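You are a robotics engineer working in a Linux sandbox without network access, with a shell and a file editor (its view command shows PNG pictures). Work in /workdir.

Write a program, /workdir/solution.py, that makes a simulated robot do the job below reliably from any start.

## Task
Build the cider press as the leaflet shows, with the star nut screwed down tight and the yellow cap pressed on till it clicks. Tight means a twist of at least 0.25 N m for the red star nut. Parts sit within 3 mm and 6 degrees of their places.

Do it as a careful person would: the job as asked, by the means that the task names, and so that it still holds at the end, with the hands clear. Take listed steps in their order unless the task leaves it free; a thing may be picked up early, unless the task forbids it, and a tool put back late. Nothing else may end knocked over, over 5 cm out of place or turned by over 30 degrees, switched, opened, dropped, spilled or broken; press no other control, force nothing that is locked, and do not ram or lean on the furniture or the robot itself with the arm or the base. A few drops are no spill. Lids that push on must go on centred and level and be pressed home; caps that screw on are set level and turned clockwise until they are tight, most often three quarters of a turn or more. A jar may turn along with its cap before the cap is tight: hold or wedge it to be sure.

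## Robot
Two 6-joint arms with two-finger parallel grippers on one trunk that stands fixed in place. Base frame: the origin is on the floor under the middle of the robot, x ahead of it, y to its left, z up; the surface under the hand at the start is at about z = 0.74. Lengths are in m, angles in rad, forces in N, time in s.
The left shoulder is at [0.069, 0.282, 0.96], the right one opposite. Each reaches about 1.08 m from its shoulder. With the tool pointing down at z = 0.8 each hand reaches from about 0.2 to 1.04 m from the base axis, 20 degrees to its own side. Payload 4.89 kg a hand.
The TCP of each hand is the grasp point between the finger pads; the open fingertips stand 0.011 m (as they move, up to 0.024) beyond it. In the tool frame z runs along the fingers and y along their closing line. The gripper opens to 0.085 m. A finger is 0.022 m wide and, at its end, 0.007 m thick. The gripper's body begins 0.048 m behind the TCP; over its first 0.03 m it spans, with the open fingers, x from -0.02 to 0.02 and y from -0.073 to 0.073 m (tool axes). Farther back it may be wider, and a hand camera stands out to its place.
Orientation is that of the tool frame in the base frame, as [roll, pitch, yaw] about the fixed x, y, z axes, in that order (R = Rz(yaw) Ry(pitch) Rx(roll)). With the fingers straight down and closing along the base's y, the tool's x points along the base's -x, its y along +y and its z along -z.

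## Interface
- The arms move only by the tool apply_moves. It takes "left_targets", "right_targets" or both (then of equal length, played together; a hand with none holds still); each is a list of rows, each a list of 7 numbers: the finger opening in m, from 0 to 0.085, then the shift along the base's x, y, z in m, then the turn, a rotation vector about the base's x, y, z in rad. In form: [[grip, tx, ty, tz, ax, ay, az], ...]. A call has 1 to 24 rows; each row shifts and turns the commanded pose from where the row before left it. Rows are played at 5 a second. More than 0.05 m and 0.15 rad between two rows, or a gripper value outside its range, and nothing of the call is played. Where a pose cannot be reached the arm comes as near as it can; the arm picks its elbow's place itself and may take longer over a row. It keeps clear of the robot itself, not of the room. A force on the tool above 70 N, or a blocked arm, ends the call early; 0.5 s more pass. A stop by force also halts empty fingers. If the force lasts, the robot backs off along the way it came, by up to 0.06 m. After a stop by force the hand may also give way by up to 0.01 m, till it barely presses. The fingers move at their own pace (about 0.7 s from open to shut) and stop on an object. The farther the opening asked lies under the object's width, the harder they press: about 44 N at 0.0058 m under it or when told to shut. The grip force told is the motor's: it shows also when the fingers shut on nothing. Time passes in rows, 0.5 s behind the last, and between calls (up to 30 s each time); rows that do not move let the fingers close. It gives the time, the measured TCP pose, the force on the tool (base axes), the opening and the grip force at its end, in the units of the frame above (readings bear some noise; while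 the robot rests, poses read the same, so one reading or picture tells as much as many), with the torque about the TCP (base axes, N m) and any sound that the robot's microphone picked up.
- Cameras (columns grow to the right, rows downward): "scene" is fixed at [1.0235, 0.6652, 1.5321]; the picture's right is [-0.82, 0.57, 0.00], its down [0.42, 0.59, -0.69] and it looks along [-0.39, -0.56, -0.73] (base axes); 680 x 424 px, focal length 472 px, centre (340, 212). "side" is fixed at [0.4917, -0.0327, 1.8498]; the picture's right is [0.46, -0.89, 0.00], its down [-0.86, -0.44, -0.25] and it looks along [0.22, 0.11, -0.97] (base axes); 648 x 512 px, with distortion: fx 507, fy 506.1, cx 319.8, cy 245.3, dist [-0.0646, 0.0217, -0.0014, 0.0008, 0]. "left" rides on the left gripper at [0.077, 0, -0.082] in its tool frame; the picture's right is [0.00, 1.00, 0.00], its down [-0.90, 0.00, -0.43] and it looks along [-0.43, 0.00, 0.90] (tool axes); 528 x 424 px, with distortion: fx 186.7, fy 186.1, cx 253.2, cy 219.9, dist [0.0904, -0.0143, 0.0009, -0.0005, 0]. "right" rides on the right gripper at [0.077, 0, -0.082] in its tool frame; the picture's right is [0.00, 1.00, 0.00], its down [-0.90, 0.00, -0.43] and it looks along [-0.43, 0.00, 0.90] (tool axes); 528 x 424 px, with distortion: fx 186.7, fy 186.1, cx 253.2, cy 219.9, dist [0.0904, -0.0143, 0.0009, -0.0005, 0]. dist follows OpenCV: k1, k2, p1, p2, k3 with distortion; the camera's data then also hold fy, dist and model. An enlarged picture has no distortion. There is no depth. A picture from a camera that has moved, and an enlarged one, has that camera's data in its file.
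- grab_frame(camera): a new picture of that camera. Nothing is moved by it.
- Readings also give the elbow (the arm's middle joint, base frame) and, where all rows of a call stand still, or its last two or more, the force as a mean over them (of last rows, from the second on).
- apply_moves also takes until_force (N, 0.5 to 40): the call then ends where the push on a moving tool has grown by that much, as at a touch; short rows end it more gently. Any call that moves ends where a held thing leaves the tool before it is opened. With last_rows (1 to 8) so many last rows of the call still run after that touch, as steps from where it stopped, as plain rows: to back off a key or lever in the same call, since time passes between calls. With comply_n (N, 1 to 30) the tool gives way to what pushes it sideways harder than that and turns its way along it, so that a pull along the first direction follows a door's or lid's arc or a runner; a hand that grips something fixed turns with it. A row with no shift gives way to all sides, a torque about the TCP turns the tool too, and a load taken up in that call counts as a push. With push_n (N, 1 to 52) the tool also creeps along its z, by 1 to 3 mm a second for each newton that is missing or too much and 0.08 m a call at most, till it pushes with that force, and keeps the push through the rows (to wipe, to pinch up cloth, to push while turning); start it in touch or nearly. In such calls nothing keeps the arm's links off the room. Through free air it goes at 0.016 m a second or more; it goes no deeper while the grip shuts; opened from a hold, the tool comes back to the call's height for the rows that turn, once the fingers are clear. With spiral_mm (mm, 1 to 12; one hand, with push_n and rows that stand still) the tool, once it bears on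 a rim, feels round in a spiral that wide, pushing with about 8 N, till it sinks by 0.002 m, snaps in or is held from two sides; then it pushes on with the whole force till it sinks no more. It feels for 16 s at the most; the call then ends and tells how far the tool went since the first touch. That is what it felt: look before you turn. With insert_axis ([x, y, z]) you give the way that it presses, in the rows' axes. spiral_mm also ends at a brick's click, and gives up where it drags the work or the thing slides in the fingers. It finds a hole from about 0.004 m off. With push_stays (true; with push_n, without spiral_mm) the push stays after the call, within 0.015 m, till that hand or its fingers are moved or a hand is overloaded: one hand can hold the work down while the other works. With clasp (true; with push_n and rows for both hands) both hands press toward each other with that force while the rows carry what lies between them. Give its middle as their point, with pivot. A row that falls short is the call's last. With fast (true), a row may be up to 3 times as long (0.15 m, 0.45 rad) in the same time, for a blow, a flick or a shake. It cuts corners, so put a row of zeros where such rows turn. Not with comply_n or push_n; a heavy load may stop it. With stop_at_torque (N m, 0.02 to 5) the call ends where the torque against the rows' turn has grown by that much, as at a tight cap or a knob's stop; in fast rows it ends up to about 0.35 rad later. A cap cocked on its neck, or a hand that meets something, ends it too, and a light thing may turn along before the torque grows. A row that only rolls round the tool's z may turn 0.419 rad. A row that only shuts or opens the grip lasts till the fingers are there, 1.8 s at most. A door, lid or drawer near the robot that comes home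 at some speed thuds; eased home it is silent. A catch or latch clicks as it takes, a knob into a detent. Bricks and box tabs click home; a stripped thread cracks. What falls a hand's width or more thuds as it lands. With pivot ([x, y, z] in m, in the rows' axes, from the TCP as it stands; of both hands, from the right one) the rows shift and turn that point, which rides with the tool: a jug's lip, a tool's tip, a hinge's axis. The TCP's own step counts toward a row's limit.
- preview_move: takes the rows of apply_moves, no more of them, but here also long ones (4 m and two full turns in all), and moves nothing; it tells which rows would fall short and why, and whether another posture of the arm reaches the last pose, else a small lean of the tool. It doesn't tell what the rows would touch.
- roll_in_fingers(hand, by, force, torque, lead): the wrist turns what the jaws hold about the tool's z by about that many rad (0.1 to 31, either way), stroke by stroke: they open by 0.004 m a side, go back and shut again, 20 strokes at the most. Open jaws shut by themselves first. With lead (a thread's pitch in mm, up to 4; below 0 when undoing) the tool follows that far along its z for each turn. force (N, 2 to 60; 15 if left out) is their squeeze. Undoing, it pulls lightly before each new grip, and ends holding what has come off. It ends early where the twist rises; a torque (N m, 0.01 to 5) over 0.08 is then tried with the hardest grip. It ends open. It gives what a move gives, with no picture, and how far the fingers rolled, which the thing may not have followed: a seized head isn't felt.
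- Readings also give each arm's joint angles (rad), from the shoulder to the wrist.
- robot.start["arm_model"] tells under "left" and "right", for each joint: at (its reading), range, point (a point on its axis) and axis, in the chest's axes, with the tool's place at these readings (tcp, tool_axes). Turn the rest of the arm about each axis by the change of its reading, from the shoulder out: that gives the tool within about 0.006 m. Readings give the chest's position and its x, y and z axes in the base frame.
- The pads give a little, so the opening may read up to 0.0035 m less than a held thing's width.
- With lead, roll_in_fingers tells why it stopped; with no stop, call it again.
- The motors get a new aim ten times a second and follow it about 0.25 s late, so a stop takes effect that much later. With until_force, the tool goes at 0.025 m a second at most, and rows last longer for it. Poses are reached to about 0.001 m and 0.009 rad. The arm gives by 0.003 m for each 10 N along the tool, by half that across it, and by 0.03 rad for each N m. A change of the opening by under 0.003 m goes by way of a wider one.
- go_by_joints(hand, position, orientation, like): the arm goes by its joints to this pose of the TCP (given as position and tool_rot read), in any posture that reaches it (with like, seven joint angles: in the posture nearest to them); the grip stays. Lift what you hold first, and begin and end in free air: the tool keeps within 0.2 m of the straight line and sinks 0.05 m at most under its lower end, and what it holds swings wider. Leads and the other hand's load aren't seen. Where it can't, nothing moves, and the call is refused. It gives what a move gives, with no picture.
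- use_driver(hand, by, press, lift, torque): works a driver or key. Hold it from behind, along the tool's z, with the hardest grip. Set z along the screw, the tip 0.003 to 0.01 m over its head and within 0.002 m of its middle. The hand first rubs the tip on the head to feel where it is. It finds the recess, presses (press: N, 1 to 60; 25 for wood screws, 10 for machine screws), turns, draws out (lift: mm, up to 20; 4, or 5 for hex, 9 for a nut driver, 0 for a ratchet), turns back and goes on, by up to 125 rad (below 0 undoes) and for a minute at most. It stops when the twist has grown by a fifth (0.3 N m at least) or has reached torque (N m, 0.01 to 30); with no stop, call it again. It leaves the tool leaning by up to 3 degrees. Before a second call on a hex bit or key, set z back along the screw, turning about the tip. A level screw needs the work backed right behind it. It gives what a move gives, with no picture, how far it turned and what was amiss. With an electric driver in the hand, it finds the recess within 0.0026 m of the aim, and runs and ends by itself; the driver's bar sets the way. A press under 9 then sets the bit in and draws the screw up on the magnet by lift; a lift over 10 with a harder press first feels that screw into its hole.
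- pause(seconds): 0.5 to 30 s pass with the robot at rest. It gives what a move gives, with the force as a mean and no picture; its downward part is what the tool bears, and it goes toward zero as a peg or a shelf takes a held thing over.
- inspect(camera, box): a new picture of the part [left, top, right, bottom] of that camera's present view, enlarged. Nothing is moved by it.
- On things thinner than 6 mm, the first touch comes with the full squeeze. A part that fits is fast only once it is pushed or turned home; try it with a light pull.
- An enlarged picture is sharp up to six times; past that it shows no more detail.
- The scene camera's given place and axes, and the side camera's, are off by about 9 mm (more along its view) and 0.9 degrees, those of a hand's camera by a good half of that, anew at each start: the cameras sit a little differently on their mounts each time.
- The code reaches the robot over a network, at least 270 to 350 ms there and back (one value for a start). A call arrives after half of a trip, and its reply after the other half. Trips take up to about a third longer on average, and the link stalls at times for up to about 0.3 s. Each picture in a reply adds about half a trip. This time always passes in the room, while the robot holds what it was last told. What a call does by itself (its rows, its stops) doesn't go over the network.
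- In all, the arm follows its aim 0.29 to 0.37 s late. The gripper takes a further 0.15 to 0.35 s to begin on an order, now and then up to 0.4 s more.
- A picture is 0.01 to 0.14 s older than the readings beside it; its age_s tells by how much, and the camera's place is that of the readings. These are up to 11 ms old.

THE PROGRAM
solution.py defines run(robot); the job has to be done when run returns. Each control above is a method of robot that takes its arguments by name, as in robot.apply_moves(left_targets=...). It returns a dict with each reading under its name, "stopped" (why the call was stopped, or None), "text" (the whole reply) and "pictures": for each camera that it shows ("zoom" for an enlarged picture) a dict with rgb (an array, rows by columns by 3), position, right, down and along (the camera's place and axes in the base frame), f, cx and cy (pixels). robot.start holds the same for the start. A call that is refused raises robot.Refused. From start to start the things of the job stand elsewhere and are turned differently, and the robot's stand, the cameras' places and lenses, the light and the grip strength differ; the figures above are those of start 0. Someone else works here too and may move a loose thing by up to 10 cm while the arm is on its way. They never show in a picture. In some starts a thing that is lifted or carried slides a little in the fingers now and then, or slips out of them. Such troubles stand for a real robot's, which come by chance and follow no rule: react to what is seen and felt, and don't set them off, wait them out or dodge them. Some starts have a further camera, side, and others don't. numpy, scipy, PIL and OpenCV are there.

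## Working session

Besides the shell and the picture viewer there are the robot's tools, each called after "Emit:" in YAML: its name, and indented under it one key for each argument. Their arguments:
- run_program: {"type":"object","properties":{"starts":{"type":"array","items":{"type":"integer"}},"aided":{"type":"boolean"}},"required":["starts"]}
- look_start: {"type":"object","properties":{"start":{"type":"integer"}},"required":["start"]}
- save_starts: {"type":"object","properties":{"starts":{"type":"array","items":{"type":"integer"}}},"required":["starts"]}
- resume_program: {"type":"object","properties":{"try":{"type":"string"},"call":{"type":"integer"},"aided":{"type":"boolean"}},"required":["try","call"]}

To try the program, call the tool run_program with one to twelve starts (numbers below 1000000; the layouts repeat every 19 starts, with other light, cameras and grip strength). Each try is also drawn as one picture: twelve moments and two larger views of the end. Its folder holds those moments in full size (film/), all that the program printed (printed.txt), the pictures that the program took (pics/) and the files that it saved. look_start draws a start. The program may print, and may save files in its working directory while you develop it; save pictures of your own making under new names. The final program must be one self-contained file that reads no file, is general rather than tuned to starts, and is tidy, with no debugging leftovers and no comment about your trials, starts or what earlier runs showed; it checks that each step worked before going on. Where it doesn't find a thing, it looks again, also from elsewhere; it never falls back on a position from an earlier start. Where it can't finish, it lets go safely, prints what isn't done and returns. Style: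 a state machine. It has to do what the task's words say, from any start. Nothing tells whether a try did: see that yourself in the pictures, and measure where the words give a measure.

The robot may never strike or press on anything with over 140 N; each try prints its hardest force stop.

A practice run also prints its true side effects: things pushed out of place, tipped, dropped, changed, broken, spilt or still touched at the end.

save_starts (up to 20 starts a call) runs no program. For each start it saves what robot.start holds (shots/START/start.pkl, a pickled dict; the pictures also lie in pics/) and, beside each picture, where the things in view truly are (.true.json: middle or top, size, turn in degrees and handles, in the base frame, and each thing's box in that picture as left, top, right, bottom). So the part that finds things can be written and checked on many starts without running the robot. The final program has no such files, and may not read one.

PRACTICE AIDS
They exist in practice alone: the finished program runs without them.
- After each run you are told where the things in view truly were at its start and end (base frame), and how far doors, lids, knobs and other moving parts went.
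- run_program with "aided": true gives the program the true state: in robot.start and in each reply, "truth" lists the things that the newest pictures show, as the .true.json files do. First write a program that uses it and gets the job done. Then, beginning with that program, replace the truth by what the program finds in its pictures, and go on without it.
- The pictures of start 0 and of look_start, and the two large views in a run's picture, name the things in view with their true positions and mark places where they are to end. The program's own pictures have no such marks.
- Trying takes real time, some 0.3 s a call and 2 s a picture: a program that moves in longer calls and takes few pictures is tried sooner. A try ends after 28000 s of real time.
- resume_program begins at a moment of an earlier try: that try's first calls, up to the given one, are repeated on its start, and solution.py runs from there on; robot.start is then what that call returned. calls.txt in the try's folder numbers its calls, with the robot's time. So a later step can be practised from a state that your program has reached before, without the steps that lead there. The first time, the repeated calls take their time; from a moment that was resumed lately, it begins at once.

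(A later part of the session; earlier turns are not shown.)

```bash
cd /workdir && ls && wc -l src/*.py && cat src/f_job.py
```

```text
build.py
dev
lg.sh
lg2.sh
pics
runs
s1.png
s2.png
sheet.py
shots
solution.py
src
start0
   359 src/a_shapes.py
   245 src/b_vision.py
   228 src/c_detect.py
   266 src/d_arm.py
   164 src/e_steps.py
   616 src/f_job.py
   129 src/z_dev.py
  2007 total


# ---------------------------------------------------------------- the job

RECOGNISED = 0.5
SEATED = np.array([0.003, 0.003, 6 * DEG])
TIGHT = 0.5
STROKE_END = -2.2
BETWEEN_WINGS = grasps((0, 0, 0.0215), 0.044, 0.014, [0], [45])[0]
WING_PLAY = 0.12
MAX_TRIES = 8
NUDGES = np.array([(0, 0), (0, 0), (1, 0), (-1, 0), (0, 1), (0, -1)]) * 0.0015


class Moved(Trouble):
    """The press or the rack is not where it was."""

    def __init__(self, name, things):
        super().__init__(f"the {name} is not where it was")
        self.things = things


class Part(Thing):
    """A part of the kit, its step of the leaflet, where it has been, and what has gone wrong with it."""

    def __init__(self, step):
        super().__init__(step.body)
        self.step, self.trail, self.tries, self.failed = step, [], 0, []
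        self.loose, self.put_off = step.body in (NUT, CAP), False


class Job:
    """The state machine. Each state is a method that returns the next state.

    part is the part whose turn it is. goal is what the hand is doing with it: its step
    of the leaflet, or a detour that puts it down on the table to be taken anew.
    """

    def __init__(self, robot):
        self.rig = Rig(robot)
        self.pan, self.rack, self.leaflet = Thing(PAN), Thing(RACK), Thing(LEAFLET)
        self.parts = [Part(step) for step in leaflet_steps()]
        self.foot = next(part for part in self.parts if part.body is FOOT)
        self.racked, self.built, self.spots, self.survey_views = [], [], [], []
        self.part, self.goal, self.move, self.moved = self.parts[0], None, None, None

    def run(self):
        state = self.survey
        while state:
            try:
                state = state()
            except Trouble as trouble:
                print(f"{self.part.step.name if self.goal else 'survey'}: {trouble}")
                self.part.tries += 1
                if isinstance(trouble, Moved):
                    self.moved = trouble.things
                state = self.recover if self.part.tries < MAX_TRIES else self.give_up

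    # What is where

    def scene(self, *without):
        things = [self.pan, self.rack, self.leaflet, *self.parts]
        return [thing for thing in things if thing.pose is not None and thing not in without]

    def seat_of(self, part):
        base = self.foot.pose @ shift(z=-FLOOR) if part.body is STAVE else self.pan.pose
        return base @ part.step.seat

    def seat(self):
        """Where the hand is to put the present part."""
        return self.goal.seat if self.on_detour() else self.seat_of(self.part)

    def on_detour(self):
        return self.goal is not self.part.step

    def aim(self, offset=HERE):
        """The tool's pose that holds the part at this offset from its seat."""
        return self.seat() @ offset @ self.move.seated @ inv(self.move.arm.hold)

    def height(self):
        """How far the held part is above its seat."""
        return self.move.arm.pose[2, 3] - self.aim()[2, 3]

    def is_seated(self, part):
        limits = SEATED * min(1, 0.75 + 0.1 * part.tries)
        return (misplacement(part.body, part.pose, self.seat_of(part)) < limits).all()

    def is_in_press(self, part):
        """Whether a part is only left to be fastened or set straight."""
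        limits = {NUT: (0.004, 0.02, 0.2), CAP: (0.004, 0.02, 0.2), HOOP: (0.006, 0.004, 4), BLOCK: (0.003, 0.004, 4)}
        return (misplacement(part.body, part.pose, self.seat_of(part)) < limits.get(part.body, 0)).all()

    def basket(self):
        """Points round the rim of the pan."""
        return carry(self.pan.pose, np.c_[polygon(0.095, 12), np.full(12, 0.055)])

    def track(self, views, things, freedom, span, extra=(), least=0.35):
        """Fits things as one to the views and moves them there if they are recognised.

        Staves in the press only follow, for they lean in their slots.
        """
        origin = things[0].pose
        firm = things[:1] + [thing for thing in things[1:] if thing.body is not STAVE or thing in self.racked]
        found = fit(views, Group(origin, firm), origin, freedom, span, [*self.scene(*firm), *extra])
        if found.score < least or found.seen < 20:
            return False
        for thing in things:
            thing.pose = found.pose @ inv(origin) @ thing.pose
        return True

    def track_press(self, views, extra=()):
        press, freedom = [self.pan, *self.built], np.array([0.001, 0.001, 0.0006, 0.002, 0.002, 0.01])
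        if not any(self.track(views, press, freedom * wider, 0.004 * wider, extra, 0.3) for wider in (1, 3)):
            raise Moved("press", press)

    # Looking

    def park(self, *arms):
        moves = {arm: arm.rows_to(arm.rest, self.scene()) for arm in arms if norm(gap(arm.pose, arm.rest)[:3]) > 0.05}
        if moves:
            self.rig.play(moves)

    def use(self, arm):
        self.park(*(other for other in self.rig.arms if other is not arm))
        return arm

    def sweep(self):
        """Pictures of the whole table, taken by both hands from above, and from elsewhere on each new try."""
        views, turn = [], 0.6 * (self.part.tries % 3)
        for x, y, z, lean in ((0.52, 0.17, 1.14, 0.12), (0.71, 0.19, 1.16, -0.2),
                              (0.73, 0.47, 1.16, -0.2), (0.52, 0.47, 1.14, 0.12)):
            self.rig.play({arm: arm.rows_to(shift(x, y * arm.side, z) @ spin(y=lean) @ spin(z=turn * arm.side) @ DOWN,
                                            self.scene()) + [STILL] for arm in self.rig.arms})
            views += [arm.picture(carry(arm.pose @ CAMERA, np.array([(-0.6, -0.8, 1), (0.6, 0.14, 1)])))
                      for arm in self.rig.arms]
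        return views

    def look_round(self, point, radius):
        """Pictures of a place from all sides."""
        arm = self.use(self.rig.arms[int(point[1] < 0)])
        arm.grip, views = OPEN, []
        for turn in (-2.2, -0.75, 0.75, 2.2):
            with suppress(NoWay):
                views.append(arm.look_at(point, radius, 0.2, self.scene(), turn, 0.25))
        if len(views) < 2:
            views.append(arm.look_at(point, radius, 0.25, self.scene(), 0.0, 0.45))
        return views

    def examine(self, part, point, hints):
        """Looks for a part close to a point; true if it is there."""
        reach = part.body.radius + 0.035
        views = self.look_round(point, reach)
        if norm(point[:2] - self.pan.pose[:2, 3]) < 0.1:
            with suppress(Moved):
                self.track_press(views)
        volume = Volume(views, part.body.tint, self.scene(part), point - reach, point + reach, reach / 24)
        near = [pose for pose in hints if norm(carry(pose, part.body.middle) - point) < reach]
        for found in volume.locate(part.body, near)[:1]:
            if found.score > RECOGNISED - 0.08:
                part.pose = found.pose
                return True
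        return False

    def scan(self, part, point, hints):
        """Looks for a part far round a point or, with no point, all over the table; true if it is found."""
        if point is None:
            self.park(*self.rig.arms)
            views, space = self.sweep(), ((0.25, -0.7, 0), (1.1, 0.7, TABLE + 0.24), 0.006)
        else:
            point = np.r_[max(point[0], 0.38), point[1], TABLE + 0.05]
            views, space = self.look_round(point, 0.17), (point - 0.17, point + 0.17, 0.004)
        scene = self.scene(part)
        results = Volume(views, part.body.tint, scene, *space).locate(part.body, hints)
        results.insert(0, Plan(views, 0.015).detect(part.body, scene))
        poses = [found.pose for found in sorted(results, key=lambda found: -found.score) if found.score > 0.25]
        places = []
        for place in (carry(pose, part.body.middle) for pose in poses):
            if all(norm(place - other) > 0.04 for other in places):
                places.append(place)
        return any(self.examine(part, place, [*poses[:5], *hints]) for place in places[:2])

    def search(self, part, hints=()):
        """Looks for a part where it was, round there, all over the table, and on the rack and the press."""
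        if part.pose is not None:
            if self.examine(part, part.middle, [part.pose, *hints]):
                return True
            part.trail.append(part.pose)
            part.pose = None
        points = [*(carry(pose, part.body.middle) for pose in part.trail[-1:]), None, self.rack.middle, self.pan.middle]
        return any(self.scan(part, point, [*hints, *part.trail[-2:]]) for point in points)

    def relocate(self, things):
        """Finds the press or the rack again, with all that is in it."""
        first = things[0]
        if self.track(self.look_round(first.middle, 0.16), things, lying(0.005, 0.05, 0.001), 0.012):
            return
        self.park(*self.rig.arms)
        plan = Plan(self.sweep(), 0.05 if first is self.pan else 0.015)
        found = plan.detect(first.body, self.scene(*things))
        if found.score < 0.3:
            raise Trouble("the press or the rack is not in sight")
        change = min((found.pose @ turn @ inv(first.pose) for turn in first.body.turns), key=lambda pose: abs(yaw_of(pose)))
        for thing in things:
            thing.pose = change @ thing.pose

    def review(self, height_known=False):
        """Looks how the part sits in the fingers and, if it goes there, where the press stands."""
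        arm, body = self.move.arm, self.part.body
        held = Thing(body, arm.pose @ arm.hold)
        view = arm.picture(held.outline(0.015) if self.on_detour() else np.r_[held.outline(0.008), self.basket()])
        held.pose = seen_in_fingers(view, body, view.tool @ arm.hold, self.scene(), height_known)
        arm.hold = inv(view.tool) @ held.pose
        if not self.on_detour():
            self.track_press([view], [held])
            if body is STAVE:
                self.track([view], [self.foot], lying(0.0005, 0.01), 0.001, [held])

    # Planning and moving

    def plan_detour(self, arms, starts, ways, rests):
        """Plans to put the part down on a free spot of the table."""
        body, scene = self.part.body, self.scene(self.part)
        start = (starts[0] if starts else arms[0].pose)[:2, 3]
        spots = sorted(self.spots, key=lambda spot: norm(spot - start) + norm(spot - (0.55, 0)))
        free = [spot for spot in spots if all(
            clearance(body, shift(*spot, TABLE) @ turn, scene, 0.06) >= 0.06 for turn in around(3))]
        for rest, spot in itertools.product(rests, free[:12:4] or spots):
            self.goal = detour(body, spot, rest, ways)
            move = plan_move(arms, self.goal, starts, self.seat(), scene, self.part.failed)
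            if move:
                return move
        return None

    def plan_pick(self):
        """Plans to take the part straight to its seat or, if that can't be, to stand it up first."""
        part, arms, self.goal = self.part, self.rig.arms, self.part.step
        starts = [part.pose @ turn for turn in part.body.alike]
        move = plan_move(arms, part.step, starts, self.seat(), self.scene(part), part.failed)
        if not move:
            starts, side = [part.pose], spin(y=np.pi / 2) @ spin(z=np.pi / 4 * (part.body is NUT))
            flips = part.body.alike[::len(part.body.turns)]
            move = self.plan_detour(arms, starts, grasps_as_it_lies(part.body, part.pose),
                                    [*flips, *(side @ turn for turn in around(2))])
        if move:
            part.pose = starts[move.taken]
        return move

    def plan_drag(self):
        """Plans to draw the part out of a corner in which the fingers can't get round it."""
        part, scene = self.part, self.scene(self.part)
        for self.goal in drags(part.body, part.pose, scene)[:8]:
            move = plan_move(self.rig.arms, self.goal, [part.pose], self.seat(), scene, part.failed)
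            if move:
                return move
        raise Trouble("the fingers can't get at it")

    def may_wait(self):
        """Whether a stave that is hard to get at can be left till the rack is empty."""
        part = self.part
        return (part.body is STAVE and not part.put_off and any(stave is not part for stave in self.racked)
                and (part.pose is None or norm((part.middle - self.pan.middle)[:2]) > 0.1))

    def lift(self, arm):
        """Draws the hand and its load straight up till they are clear."""
        body, hold, rise = (arm.load, arm.hold, 0.03) if arm.load else (fingers(arm.width), HERE, 0.05)
        while rise < 0.2 and clearance(body, shift(z=rise) @ arm.pose @ hold, self.scene()) < (0.006 if arm.load else 0.012):
            rise += 0.01
        arm.glide(shift(z=rise) @ arm.pose, pace=0.3 if arm.load else 0.5, rest=0 if arm.load else 1)

    def lower(self, aside):
        """Lowers the part along its way, slowly where it may touch; true if it got to the end or nearly."""
        goal, arm, early = self.goal, self.move.arm, self.move.grasp.early
        for attempt in range(4):
            height, steps = self.height(), [0.0005]
            while height > early - 0.008:
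                nearest = min(height - entry for entry in (*goal.entries, early, -1) if height > entry - 0.004)
                steps.append(0.0015 if nearest < 0.0045 else min(0.04, nearest - 0.003))
                height -= steps[-1]
            arm.feel_down(steps, 6, aside)
            if self.height() < early + (min(0.005, min(goal.entries) / 2) if attempt else 0) + 0.002:
                return True
            if self.height() > goal.entries[0] - 0.002:
                return False
            aside = arm.reading("contact_force")[:2] / 6000
        return False

    def reach_into_nut(self):
        """Turns the hand back above the nut and lowers the open fingers between its wings."""
        arm, nut, above = self.move.arm, self.part, shift(z=0.022)
        held = arm.pose @ arm.hold
        nut.pose = levelled(held, held[2, 3])
        if arm.grip == 0:
            arm.let_go(OPEN)
        offset = yaw_of(nut.pose @ BETWEEN_WINGS.tool @ inv(arm.pose))
        quarters = np.floor((2.75 - arm.roll - offset) / (np.pi / 2)) * np.pi / 2
        arm.glide(above @ nut.pose @ spin(z=-offset) @ BETWEEN_WINGS.tool, rest=0)
        arm.grip = BETWEEN_WINGS.width
        arm.play([(0, 0, 0, 0, 0, (offset + quarters) / 15)] * 15 + [STILL])
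        nut.pose = nut.pose @ spin(z=quarters)
        if not self.track([arm.picture(nut.outline(0.01))], [nut], lying(0.001, 0.1, 0.002), 0.008):
            raise Trouble("it is not where it was")
        arm.glide(shift(z=0.017) @ nut.pose @ BETWEEN_WINGS.tool)
        if arm.feel_down([0.017], 6):
            raise Trouble("the fingers met its wings")
        arm.hold = inv(BETWEEN_WINGS.tool) @ spin(z=WING_PLAY)

    # States

    def survey(self):
        if self.part.tries == 0:
            self.rig.play({arm: [np.r_[0, 0, 0.04, 0, 0, 0]] * 2 for arm in self.rig.arms})
        else:
            self.park(*self.rig.arms)
        self.survey_views = self.sweep()
        found = Plan(self.survey_views, 0.05).detect(PAN, [])
        if found.score < 0.35:
            raise Trouble("the pan is not in sight")
        self.pan.pose = found.pose
        return self.calibrate

    def calibrate(self):
        for arm in self.rig.arms:
            middle = self.pan.pose[:3, 3] + (0, 0, FLOOR)
            views = [self.use(arm).look_at(middle, 0.14, height, [self.pan], turn, lean)
                     for turn, height, lean in ((0.0, 0.285, 0.0), (1.7, 0.225, 0.0), (0.0, 0.215, 0.35), (-1.7, 0.225, 0.0))]
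            self.pan.pose, score = calibrate(views, self.pan.pose)
            if score < 0.4:
                arm.lens.mount = CAMERA
                raise Trouble(f"the {arm.name} camera's views of the pan disagree")
        return self.take_stock

    def take_stock(self):
        score, pose = Plan(self.survey_views, 0.0).leaflet()
        self.leaflet.pose = pose if score > RECOGNISED else None
        plan = Plan(self.survey_views, 0.015)
        for thing in (self.rack, *self.parts):
            thing.pose = None
        found = plan.detect(RACK, self.scene())
        if found.score < 0.4:
            raise Trouble("the rack is not in sight")
        self.rack.pose, self.racked = found.pose, [part for part in self.parts if part.body is STAVE]
        left = self.rig.arms[0].base[:2]
        steps = sorted((stave.step for stave in self.racked), key=lambda step: -norm((self.pan.pose @ step.seat)[:2, 3] - left))
        poses = sorted((found.pose @ slot for slot in RACK_SLOTS), key=lambda pose: norm(pose[:2, 3] - left))
        for stave, step, pose in zip(self.racked, steps, poses):
            stave.step, stave.pose = step, pose
        parts = [part for body in (FOOT, HOOP, PLATE, BLOCK, NUT, THRUST, CAP, STRAINER)
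                 for part in self.parts if part.body is body]
        for part in parts:
            found = plan.detect(part.body, self.scene())
            part.pose = found.pose if found.score > RECOGNISED else None
        places = [thing.pose[:2, 3] for thing in (self.pan, self.rack, *parts) if thing.pose is not None]
        self.spots = [(a + b) / 2 for a, b in itertools.combinations_with_replacement(places, 2)]
        for part in parts:
            if part.pose is None:
                self.search(part)
        return self.next_step

    def next_step(self):
        waiting = [part for part in self.parts if part not in self.built]
        if not waiting:
            return self.finish
        self.part, self.goal, self.move = waiting[0], waiting[0].step, None
        return self.find if self.part.pose is None or self.part.tries else self.audit

    def find(self):
        part = self.part
        if self.moved:
            self.relocate(self.moved)
            self.moved = None
            if part in self.racked:
                return self.pick
        if not self.search(part, [shift(z=height) @ self.seat_of(part) for height in (0, *part.step.entries)]):
            if self.may_wait():
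                return self.put_off
            raise Trouble("it is not in sight")
        if part in self.racked:
            self.racked.remove(part)
        return self.accept if self.is_seated(part) and not part.loose else self.audit

    def put_off(self):
        """Lets the other staves go first, into the slots in their order."""
        staves = [part for part in self.parts if part.body is STAVE and part not in self.built]
        first, steps = self.parts.index(self.part), [stave.step for stave in staves]
        self.parts[first:first + len(staves)] = staves = staves[1:] + staves[:1]
        for stave, step in zip(staves, steps):
            stave.step = step
        self.part.put_off = True
        return self.next_step

    def audit(self):
        """Before the nut locks them: takes up again the parts that have been knocked out of place."""
        if self.part.body is not NUT or self.is_in_press(self.part):
            return self.pick
        views = self.look_round(self.pan.middle, 0.13)
        self.track_press(views)
        for part in [part for part in self.built if part.body in (STRAINER, HOOP, BLOCK) and part.tries < 4]:
            turns = [HERE] if part.body.round else around(24)[:12]
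            found = max((fit(views, part.body, part.pose @ turn, lying(0.002, 0.1, 0.001), 0.012, self.scene(part))
                         for turn in turns), key=lambda found: found.score)
            part.pose = found.pose
            if found.score < 0.4 or not self.is_seated(part):
                print(f"{part.step.name}: it seems to have shifted")
                part.tries += 1
                self.built.remove(part)
                return self.next_step
        return self.pick

    def pick(self):
        part, in_press = self.part, self.is_in_press(self.part)
        if in_press and part.loose:
            part.pose = levelled(self.seat_of(part) @ spin(z=yaw_of(inv(self.pan.pose) @ part.pose)), part.pose[2, 3])
        move = self.plan_pick()
        if not move and self.may_wait():
            return self.put_off
        self.move = move = move or self.plan_drag()
        arm = self.use(move.arm)
        arm.grip = move.grasp.opening
        arm.travel(shift(z=0.045) @ part.pose @ move.grasp.tool, self.scene())
        view = arm.picture(part.outline(0.03 if part in self.racked else 0.012))
        if part in self.racked:
            if not self.track([view], [self.rack, *self.racked], lying(0.003, 0.04, 0.0007), 0.006, least=0.27):
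                raise Moved("rack", [self.rack, *self.racked])
            seen = self.track([view], [part], (0.0005, 0.0005, 0, 0.01, 0.01, 0.005), 0.002, least=0.25)
        else:
            standing = lean_of(part.pose) < 0.01
            seen = self.track([view], [part], lying(0.003, 0.04 * (not part.body.round), 0.0007) if standing
                              else (0.002, 0.002, 0.001, 0.01, 0.01, 0.02), 0.006)
        if not seen:
            raise Trouble("it is not where it was")
        target = part.pose @ move.grasp.tool
        arm.glide(shift(z=0.027) @ target, rest=0)
        if self.goal.name == "drag":
            return self.drag
        if arm.feel_down([0.027], 8) and arm.pose[2, 3] > target[2, 3] + 0.003:
            raise Trouble("the fingers met something on their way down")
        arm.close_on(move.grasp.width)
        error = twist_of(inv(arm.pose) @ target) * (1, 0, 1, 0, 1, 0)
        arm.hold = pose_of(error[:3], error[3:]) @ inv(move.grasp.tool)
        if in_press and not self.on_detour():
            return {NUT: self.start_thread, CAP: self.press}.get(part.body, self.align)
        arm.take(part.body)
        part.trail.append(part.pose)
        part.pose = None
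        if part in self.racked:
            self.racked.remove(part)
        self.lift(arm)
        return self.put_down if self.on_detour() else self.place

    def place(self):
        step, arm = self.part.step, self.move.arm
        above = shift(z=step.entries[0] + 0.012)
        arm.travel(self.aim(step.gate), self.scene())
        if not np.allclose(step.gate, above):
            self.review()
            arm.glide(self.aim(above), pace=0.6)
        height_known = False
        for nudge in NUDGES:
            self.review(height_known)
            aim = self.aim(shift(*nudge, step.entries[0] + 0.003))
            arm.glide(aim)
            if step.body is CAP:
                if self.start_cap():
                    return self.press
            elif self.lower(gap(arm.pose, aim)[:2] * 0.8):
                return {NUT: self.start_thread, HOOP: self.align}.get(step.body, self.release)
            sag = self.height() - step.entries[0]
            height_known = abs(sag) < 0.008 and step.body is not CAP
            if height_known:
                arm.hold = inv(arm.pose) @ shift(z=-sag) @ arm.pose @ arm.hold
            arm.glide(self.aim(shift(z=step.entries[0] + 0.006)), pace=0.5)
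        raise Trouble("it does not go onto its seat")

    def put_down(self):
        arm = self.move.arm
        arm.travel(self.aim(self.goal.gate), self.scene())
        self.review()
        arm.glide(self.aim(shift(z=0.008)))
        arm.feel_down([0.002] * 12, 4)
        self.part.pose = arm.pose @ arm.hold
        arm.let_go(self.move.grasp.opening)
        self.part.pose = tidied(self.part.body, self.part.pose)
        self.lift(arm)
        return self.pick if lean_of(self.part.pose) == 0 else self.find

    def drag(self):
        arm, way = self.move.arm, gap(self.part.pose, self.seat()) * (1, 1, 0, 0, 0, 0)
        if arm.feel_down([0.02] + [0.002] * 8, 3):
            arm.play([way / 15] * 15, push_n=5)
            self.part.pose = shift(*way[:3]) @ self.part.pose
        raise Trouble("it had to be drawn into the open")

    def start_thread(self):
        arm = self.move.arm
        arm.load, self.part.pose = None, arm.pose @ arm.hold
        arm.turn(STROKE_END - arm.roll, push_n=5, stop_at_torque=0.3)
        return self.screw

    def screw(self):
        arm = self.move.arm
        for _ in range(12):
            self.reach_into_nut()
            if arm.turn(STROKE_END - arm.roll, stop_at_torque=0.3):
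                if self.height() < 0.005:
                    return self.tighten
                arm.turn(min(2.0, 2.75 - arm.roll))
                arm.hold = inv(BETWEEN_WINGS.tool) @ spin(z=-WING_PLAY)
        raise Trouble("it does not run down its thread")

    def tighten(self):
        arm = self.move.arm
        arm.turn(0.15)
        if not arm.play([(0, 0, 0, 0, 0, -0.03)] * MAX_ROWS, stop_at_torque=TIGHT):
            raise Trouble("it does not get tight")
        self.part.loose = False
        return self.release

    def start_cap(self):
        """Feels the cap onto the tip of the spindle; true if it sank onto it."""
        arm = self.move.arm
        self.rig.heard.clear()
        arm.feel_down([0.0015] * 12, 5)
        arm.play([STILL] * 5, push_n=20, spiral_mm=3, insert_axis=[0, 0, -1])
        return self.rig.clicked() or (self.height() < 0.005 and norm(gap(arm.pose, self.aim())[:2]) < 0.004)

    def press(self):
        arm = self.move.arm
        arm.load, self.part.pose = None, arm.pose @ arm.hold
        if not self.rig.clicked():
            arm.let_go(self.move.grasp.opening)
            above = self.seat() @ shift(z=0.035 + fingertip(0))
            arm.glide(shift(z=0.04) @ arm.pose, shift(*above[:3, 3]) @ spin(z=yaw_of(arm.pose @ DOWN)) @ DOWN, pace=0.5)
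            arm.set_grip(0.0)
            arm.feel_down([0.002] * 12, 4)
        for force in (25, 35, 45):
            if not self.rig.clicked():
                arm.play([STILL] * 5, push_n=force)
        if not self.rig.clicked():
            raise Trouble("it does not click")
        self.part.loose = False
        return self.release

    def align(self):
        """Turns and centres a part that rests on its seat."""
        arm = self.move.arm
        angles = [yaw_of(inv(self.seat() @ turn) @ arm.pose @ arm.hold) for turn in self.goal.turns]
        nearest = np.argmin(np.abs(angles))
        self.move = self.move._replace(seated=self.goal.turns[nearest])
        arm.glide(*(self.aim(spin(z=angle)) for angle in np.linspace(angles[nearest], 0, int(abs(angles[nearest]) / 0.1) + 2)[1:]))
        for _ in range(2):
            if norm(gap(arm.pose, self.aim())[:2]) > 0.0006:
                arm.glide(self.aim())
        return self.release

    def release(self):
        arm, seat = self.move.arm, self.seat()
        arm.let_go(self.move.grasp.opening)
        self.part.pose = seat @ spin(z=yaw_of(inv(seat) @ arm.pose @ arm.hold)) if self.part.body is NUT else seat
        arm.glide(shift(z=0.05) @ arm.pose, pace=0.5)
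        return self.check

    def check(self):
        part = self.part
        view = self.move.arm.picture(np.r_[part.outline(0.015), self.basket()])
        self.track_press([view])
        tilt = 0.03 if part.body is STAVE else 0.015
        seen = self.track([view], [part], (0.001, 0.001, 0.002, tilt, tilt, 0 if part.body.round else 0.04), 0.005, least=0.4)
        if not (seen and self.is_seated(part)):
            raise Trouble("it does not seem to sit right")
        return self.accept

    def accept(self):
        self.built.append(self.part)
        return self.next_step

    def recover(self):
        if not self.goal:
            return self.survey
        if self.move:
            arm = self.move.arm
            self.part.failed.append(self.move)
            if self.part.pose is None:
                self.part.trail.append(arm.pose @ arm.hold)
            if arm.grip == 0 and not arm.load:
                arm.let_go(min(OPEN, arm.width + 0.012))
            if arm.pose[2, 3] < 1.05 or arm.load:
                self.lift(arm)
            if arm.load:
                held = self.move.grasp._replace(tool=inv(arm.hold), early=0.0)
                move = self.plan_detour([arm], [], [held], [HERE, spin(y=np.pi / 2), spin(y=-np.pi / 2)])
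                if not move:
                    raise Trouble("no place to put it down is in reach")
                self.move = move
                return self.put_down
            self.move = None
        return self.find

    def give_up(self):
        for arm in self.rig.arms:
            with suppress(Trouble):
                if arm.load:
                    arm.feel_down([0.02] * 24, 5)
            with suppress(Trouble):
                if arm.grip == 0:
                    arm.let_go(min(OPEN, arm.width + 0.012))
                    self.lift(arm)
        print("Not done:", ", ".join(part.step.name for part in self.parts if part not in self.built))
        return self.finish

    def finish(self):
        with suppress(Trouble):
            self.park(*self.rig.arms)


def run(robot):
    Job(robot).run()
```

```bash
cd /workdir && cat src/e_steps.py
```

```text
# ---------------------------------------------------------------- steps and grasps

Grasp = namedtuple("Grasp", "tool width opening early cost")
Move = namedtuple("Move", "arm grasp taken seated")

# A part, its seat and how it gets there. turns are the ways in which it may sit, entries the
# heights above the seat at which it may first touch something, and gate is the shift from the
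# seat to where it is brought first, clear of everything.
Step = namedtuple("Step", "name body seat turns entries gate grasps")

# Where a fallen part can be pinched: a point, the heading across the closing line, and the width.
PINCHES = {
    STRAINER: [((0, 0, 0.026), 0, 0.012), ((0, 0, 0.011), 0, 0.028)],
    FOOT: [((0.061, 0, 0.008), 90, 0.022)],
    STAVE: [((0, 0, height), heading, width) for height in (0.088, 0.068, 0.05)
            for heading, width in ((0, 0.029), (90, 0.011))],
    HOOP: [((0.087, 0, 0.008), 0, 0.018)] + [(at[:3, 3] + (0, 0, 0.011), 90 + yaw_of(at) / DEG, 0.017)
                                             for at in around(8, 0.065)[1:4]],
    PLATE: [((0, 0, 0.072), 0, 0.034)],
    BLOCK: [((along, 0, 0.011), 0, 0.036) for along in (0, 0.035)],
    THRUST: [((0, 0, 0.005), 0, 0.034)],
    NUT: [((0, 0, 0.015), 0, 0.076), ((0.03, 0, 0.016), 0, 0.01)],
    CAP: [((0, 0, 0.009), 0, 0.0196)]}


def grasps(at, width, depth, tilts, headings=(0,), slack=0.014, early=0.0, cost=0.0):
    """Ways to pinch a part from above, with the pads' hold centred below a point of its top.

    A positive tilt points the fingers along the heading, with the camera low behind them.
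    early is how far above its seat the part has to be let go.
    """
    pad = np.array(list(itertools.product(np.linspace(-0.011, 0.011, 12), [0], np.linspace(-0.037, 0, 20))))
    found = []
    for heading, tilt in itertools.product(headings, tilts):
        hand = spin(y=-tilt * DEG) @ DOWN
        points = carry(hand, pad + (0, 0, fingertip(width)))
        rise = -depth - points[:, 2].min()
        along = -points[points[:, 2] + rise < 0, 0].mean()
        found.append(Grasp(pose_of(at, (0, 0, heading * DEG)) @ shift(along, 0, rise) @ hand,
                           width, min(OPEN, width + slack), early, cost + abs(tilt) / 60))
    return found


def grasps_as_it_lies(body, pose):
    """Ways to pinch a part from above, in whatever pose it is."""
    frames = [(turn @ pose_of(at, (0, 0, heading * DEG)), width)
              for at, heading, width in PINCHES[body] for turn in body.alike[::len(body.turns)]]
    if body is BLOCK:
        frames += [(shift(along, 0, 0.011) @ spin(x=np.pi / 2), 0.022) for along in (0, 0.035, -0.035)]
    found = []
    for frame, width in frames:
        up = (pose @ frame)[2, :3]
        upright = frame @ spin(y=np.arctan2(up[0], up[2]))
        for depth, slack, cost in ((0.015, 0.014, 0.0), (0.009, 0.014, 0.3), (0.009, 0.007, 0.6)):
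            found += [grasp._replace(tool=upright @ grasp.tool) for grasp in
                      grasps((0, 0, 0.005), width, depth, range(-56, 57, 8), (0, 180), slack, cost=cost)]
    return [grasp for grasp in found if (pose @ grasp.tool)[2, 2] < -0.5
            and clearance(gripper(grasp.opening), grasp.tool, [(body, HERE)], 0.002) > 0.001]


def leaflet_steps():
    slanted = (0, 15, -15, 30, -30)
    stave_grasps = [grasp for along in (0.0, 0.004, -0.004) for tilt in (30, 36, 42, -30, -36, -42) for grasp in grasps(
        (0, along, 0.1), 0.011, 0.02, [tilt], [90], slack=0.010, cost=50 * abs(along) + 1.2 * (tilt < 0))]

    def step(name, body, seat, entries, ways, gate=None):
        return Step(name, body, seat, body.turns, entries, shift(z=entries[0] + 0.012) if gate is None else gate, ways)

    def threaded(name, body, height, ways, *entries):
        return step(name, body, shift(z=height), [SPINDLE_TOP - height, SHOULDER + 0.002 - height, *entries], ways)

    return [
        step("strainer", STRAINER, SPOUT @ shift(z=0.0345), [0.0205, 0.01],
             grasps((0, 0, 0.0335), 0.012, 0.012, slanted)),
        step("foot ring", FOOT, shift(z=FLOOR), [0.006],
             grasps((0.061, 0, 0.016), 0.022, 0.0125, (-36, -42, 36, 42), (90, -90), slack=0.01, early=0.0035),
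             shift(z=0.183)),
        *(step("stave", STAVE, slot @ shift(z=FLOOR), [0.016], stave_grasps, shift(0.02, 0, 0.112)) for slot in SLOTS),
        step("top hoop", HOOP, shift(z=0.132), [0.013],
             grasps((0.089, 0, 0.016), 0.018, 0.013, slanted)
             + grasps((0.089, 0, 0.016), 0.018, 0.013, slanted, [180], cost=1.0), shift(z=0.096)),
        threaded("pressing plate", PLATE, 0.061,
                 grasps((0, 0, 0.089), 0.034, 0.024, (24, 30, 36, -24, -30, -36), slack=0.01, early=0.002), 0.087),
        threaded("pressure block", BLOCK, 0.150, grasps((0, 0, 0.022), 0.036, 0.015, slanted)),
        threaded("thrust ring", THRUST, 0.172, grasps((0, 0, 0.010), 0.034, 0.008, slanted)),
        threaded("star nut", NUT, 0.182, grasps((0, 0, 0.0215), 0.076, 0.014, [0], early=0.01)),
        threaded("yellow cap", CAP, 0.206, grasps((0, 0, 0.018), 0.0196, 0.014, slanted, early=0.001))]


def detour(body, spot, rest, ways):
    """The step that puts a part down on the table, turned from upright by rest."""
    rest = shift(z=-carry(rest, body.hull)[:, 2].min()) @ pose_of(-carry(rest, body.middle) * (1, 1, 0)) @ rest
    return Step("detour", body, shift(*spot, TABLE), [turn @ rest for turn in around(ROUND)], [0.0], shift(z=0.025), ways)


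def drags(body, pose, scene):
    """Steps that draw a part along under the shut fingertips, those that free it most first."""
    middle = carry(pose, body.middle)
    points = carry(pose, filling(body)[:20] * 0.7 + body.middle) + (0, 0, 1)
    points[:, 2] -= body.crossings(carry(inv(pose), points), np.tile(-pose[2, :3], (len(points), 1)))[0].min(1)
    touches = [Grasp(inv(pose) @ shift(*point) @ turn @ spin(y=tilt) @ DOWN @ shift(z=-fingertip(0)), 0.0, 0.0, 0.0,
                     20 * norm((point - middle)[:2]) + abs(tilt))
               for point in points[np.isfinite(points[:, 2])] for turn in around(8) for tilt in (0, 0.3, -0.3)]

    def freedom(way):
        rooms = [[clearance(body, shift(*way * part) @ pose, [thing], 0.05) for thing in scene] for part in (0, 0.3, 0.6, 1)]
        return sum(rooms[-1]) - 20 * np.maximum(0, np.minimum(0, rooms[0]) - rooms).sum() - 0.1 * norm(way)

    ways = [at[:3, 3] for length in (0.02, 0.06) for at in around(16, length)]
    return [Step("drag", body, shift(*way) @ pose, [HERE], [0.0], shift(z=0.025), touches)
            for way in sorted(ways, key=freedom, reverse=True)]


def misplacement(body, pose, seat):
    """How far a part is from a seat: sideways, in height and in angle."""
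    relative = min((inv(seat) @ pose @ turn for turn in body.alike), key=lambda pose: norm(turn_of(pose)))
    angle = lean_of(relative) if body.round or body is NUT else norm(turn_of(relative))
    return np.array([norm(relative[:2, 3]), np.abs(carry(relative, body.hull) - body.hull)[:, 2].max(), angle])


def awkwardness(joints):
    elbow, pitch, lean, roll = joints[2:]
    return (0.15 * abs(roll) + 2 * max(0, abs(roll) - 2.4) + 3 * max(0, 0.6 - elbow)
            + 3 * max(0, elbow - 2.3) + 0.3 * abs(lean) + 0.5 * max(0, pitch))


def easiest(arm, grasp, poses, rise, scene):
    """The cost and the number of the pose at which the arm can best hold a part."""
    options = []
    for number, tool in enumerate(pose @ grasp.tool for pose in poses):
        postures = [arm.solve(shift(z=height) @ tool) for height in (0, rise) if tool[2, 2] < -0.45]
        if postures and all(joints is not None for joints in postures):
            options.append((max(map(awkwardness, postures)), number, postures[0]))
    best = (np.inf, None)
    for cost, number, joints in sorted(options, key=lambda option: option[0]):
        if cost < best[0]:
            room = min(arm.room(joints, scene, width, 0.005) for width in (grasp.width, grasp.opening))
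            if room > 0.0003:
                best = min(best, (cost + 250 * (0.005 - room), number))
    return best


def plan_move(arms, step, starts, seat, scene, failed=()):
    """Chooses the arm and the grasp, one of the part's like poses and the turn at which it is seated.

    No starts are given for a part that is already held.
    """
    best, least = None, np.inf
    seats = [seat @ turn for turn in step.turns]
    for arm, grasp in sorted(itertools.product(arms, step.grasps), key=lambda pair: pair[1].cost):
        cost = grasp.cost + 2 * max(0, -arm.side * (starts or seats)[0][1, 3]) + sum(
            arm is move.arm and np.allclose(grasp.tool, move.grasp.tool) for move in failed)
        if cost >= least:
            continue
        picking, taken = easiest(arm, grasp, starts, 0.05, scene) if starts else (0, None)
        if cost + picking >= least:
            continue
        placing, seated = easiest(arm, grasp, [shift(z=grasp.early) @ pose for pose in seats],
                                  step.gate[2, 3] - grasp.early, scene)
        if cost + picking + placing < least:
            best, least = Move(arm, grasp, taken, step.turns[seated]), cost + picking + placing
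    return best
```

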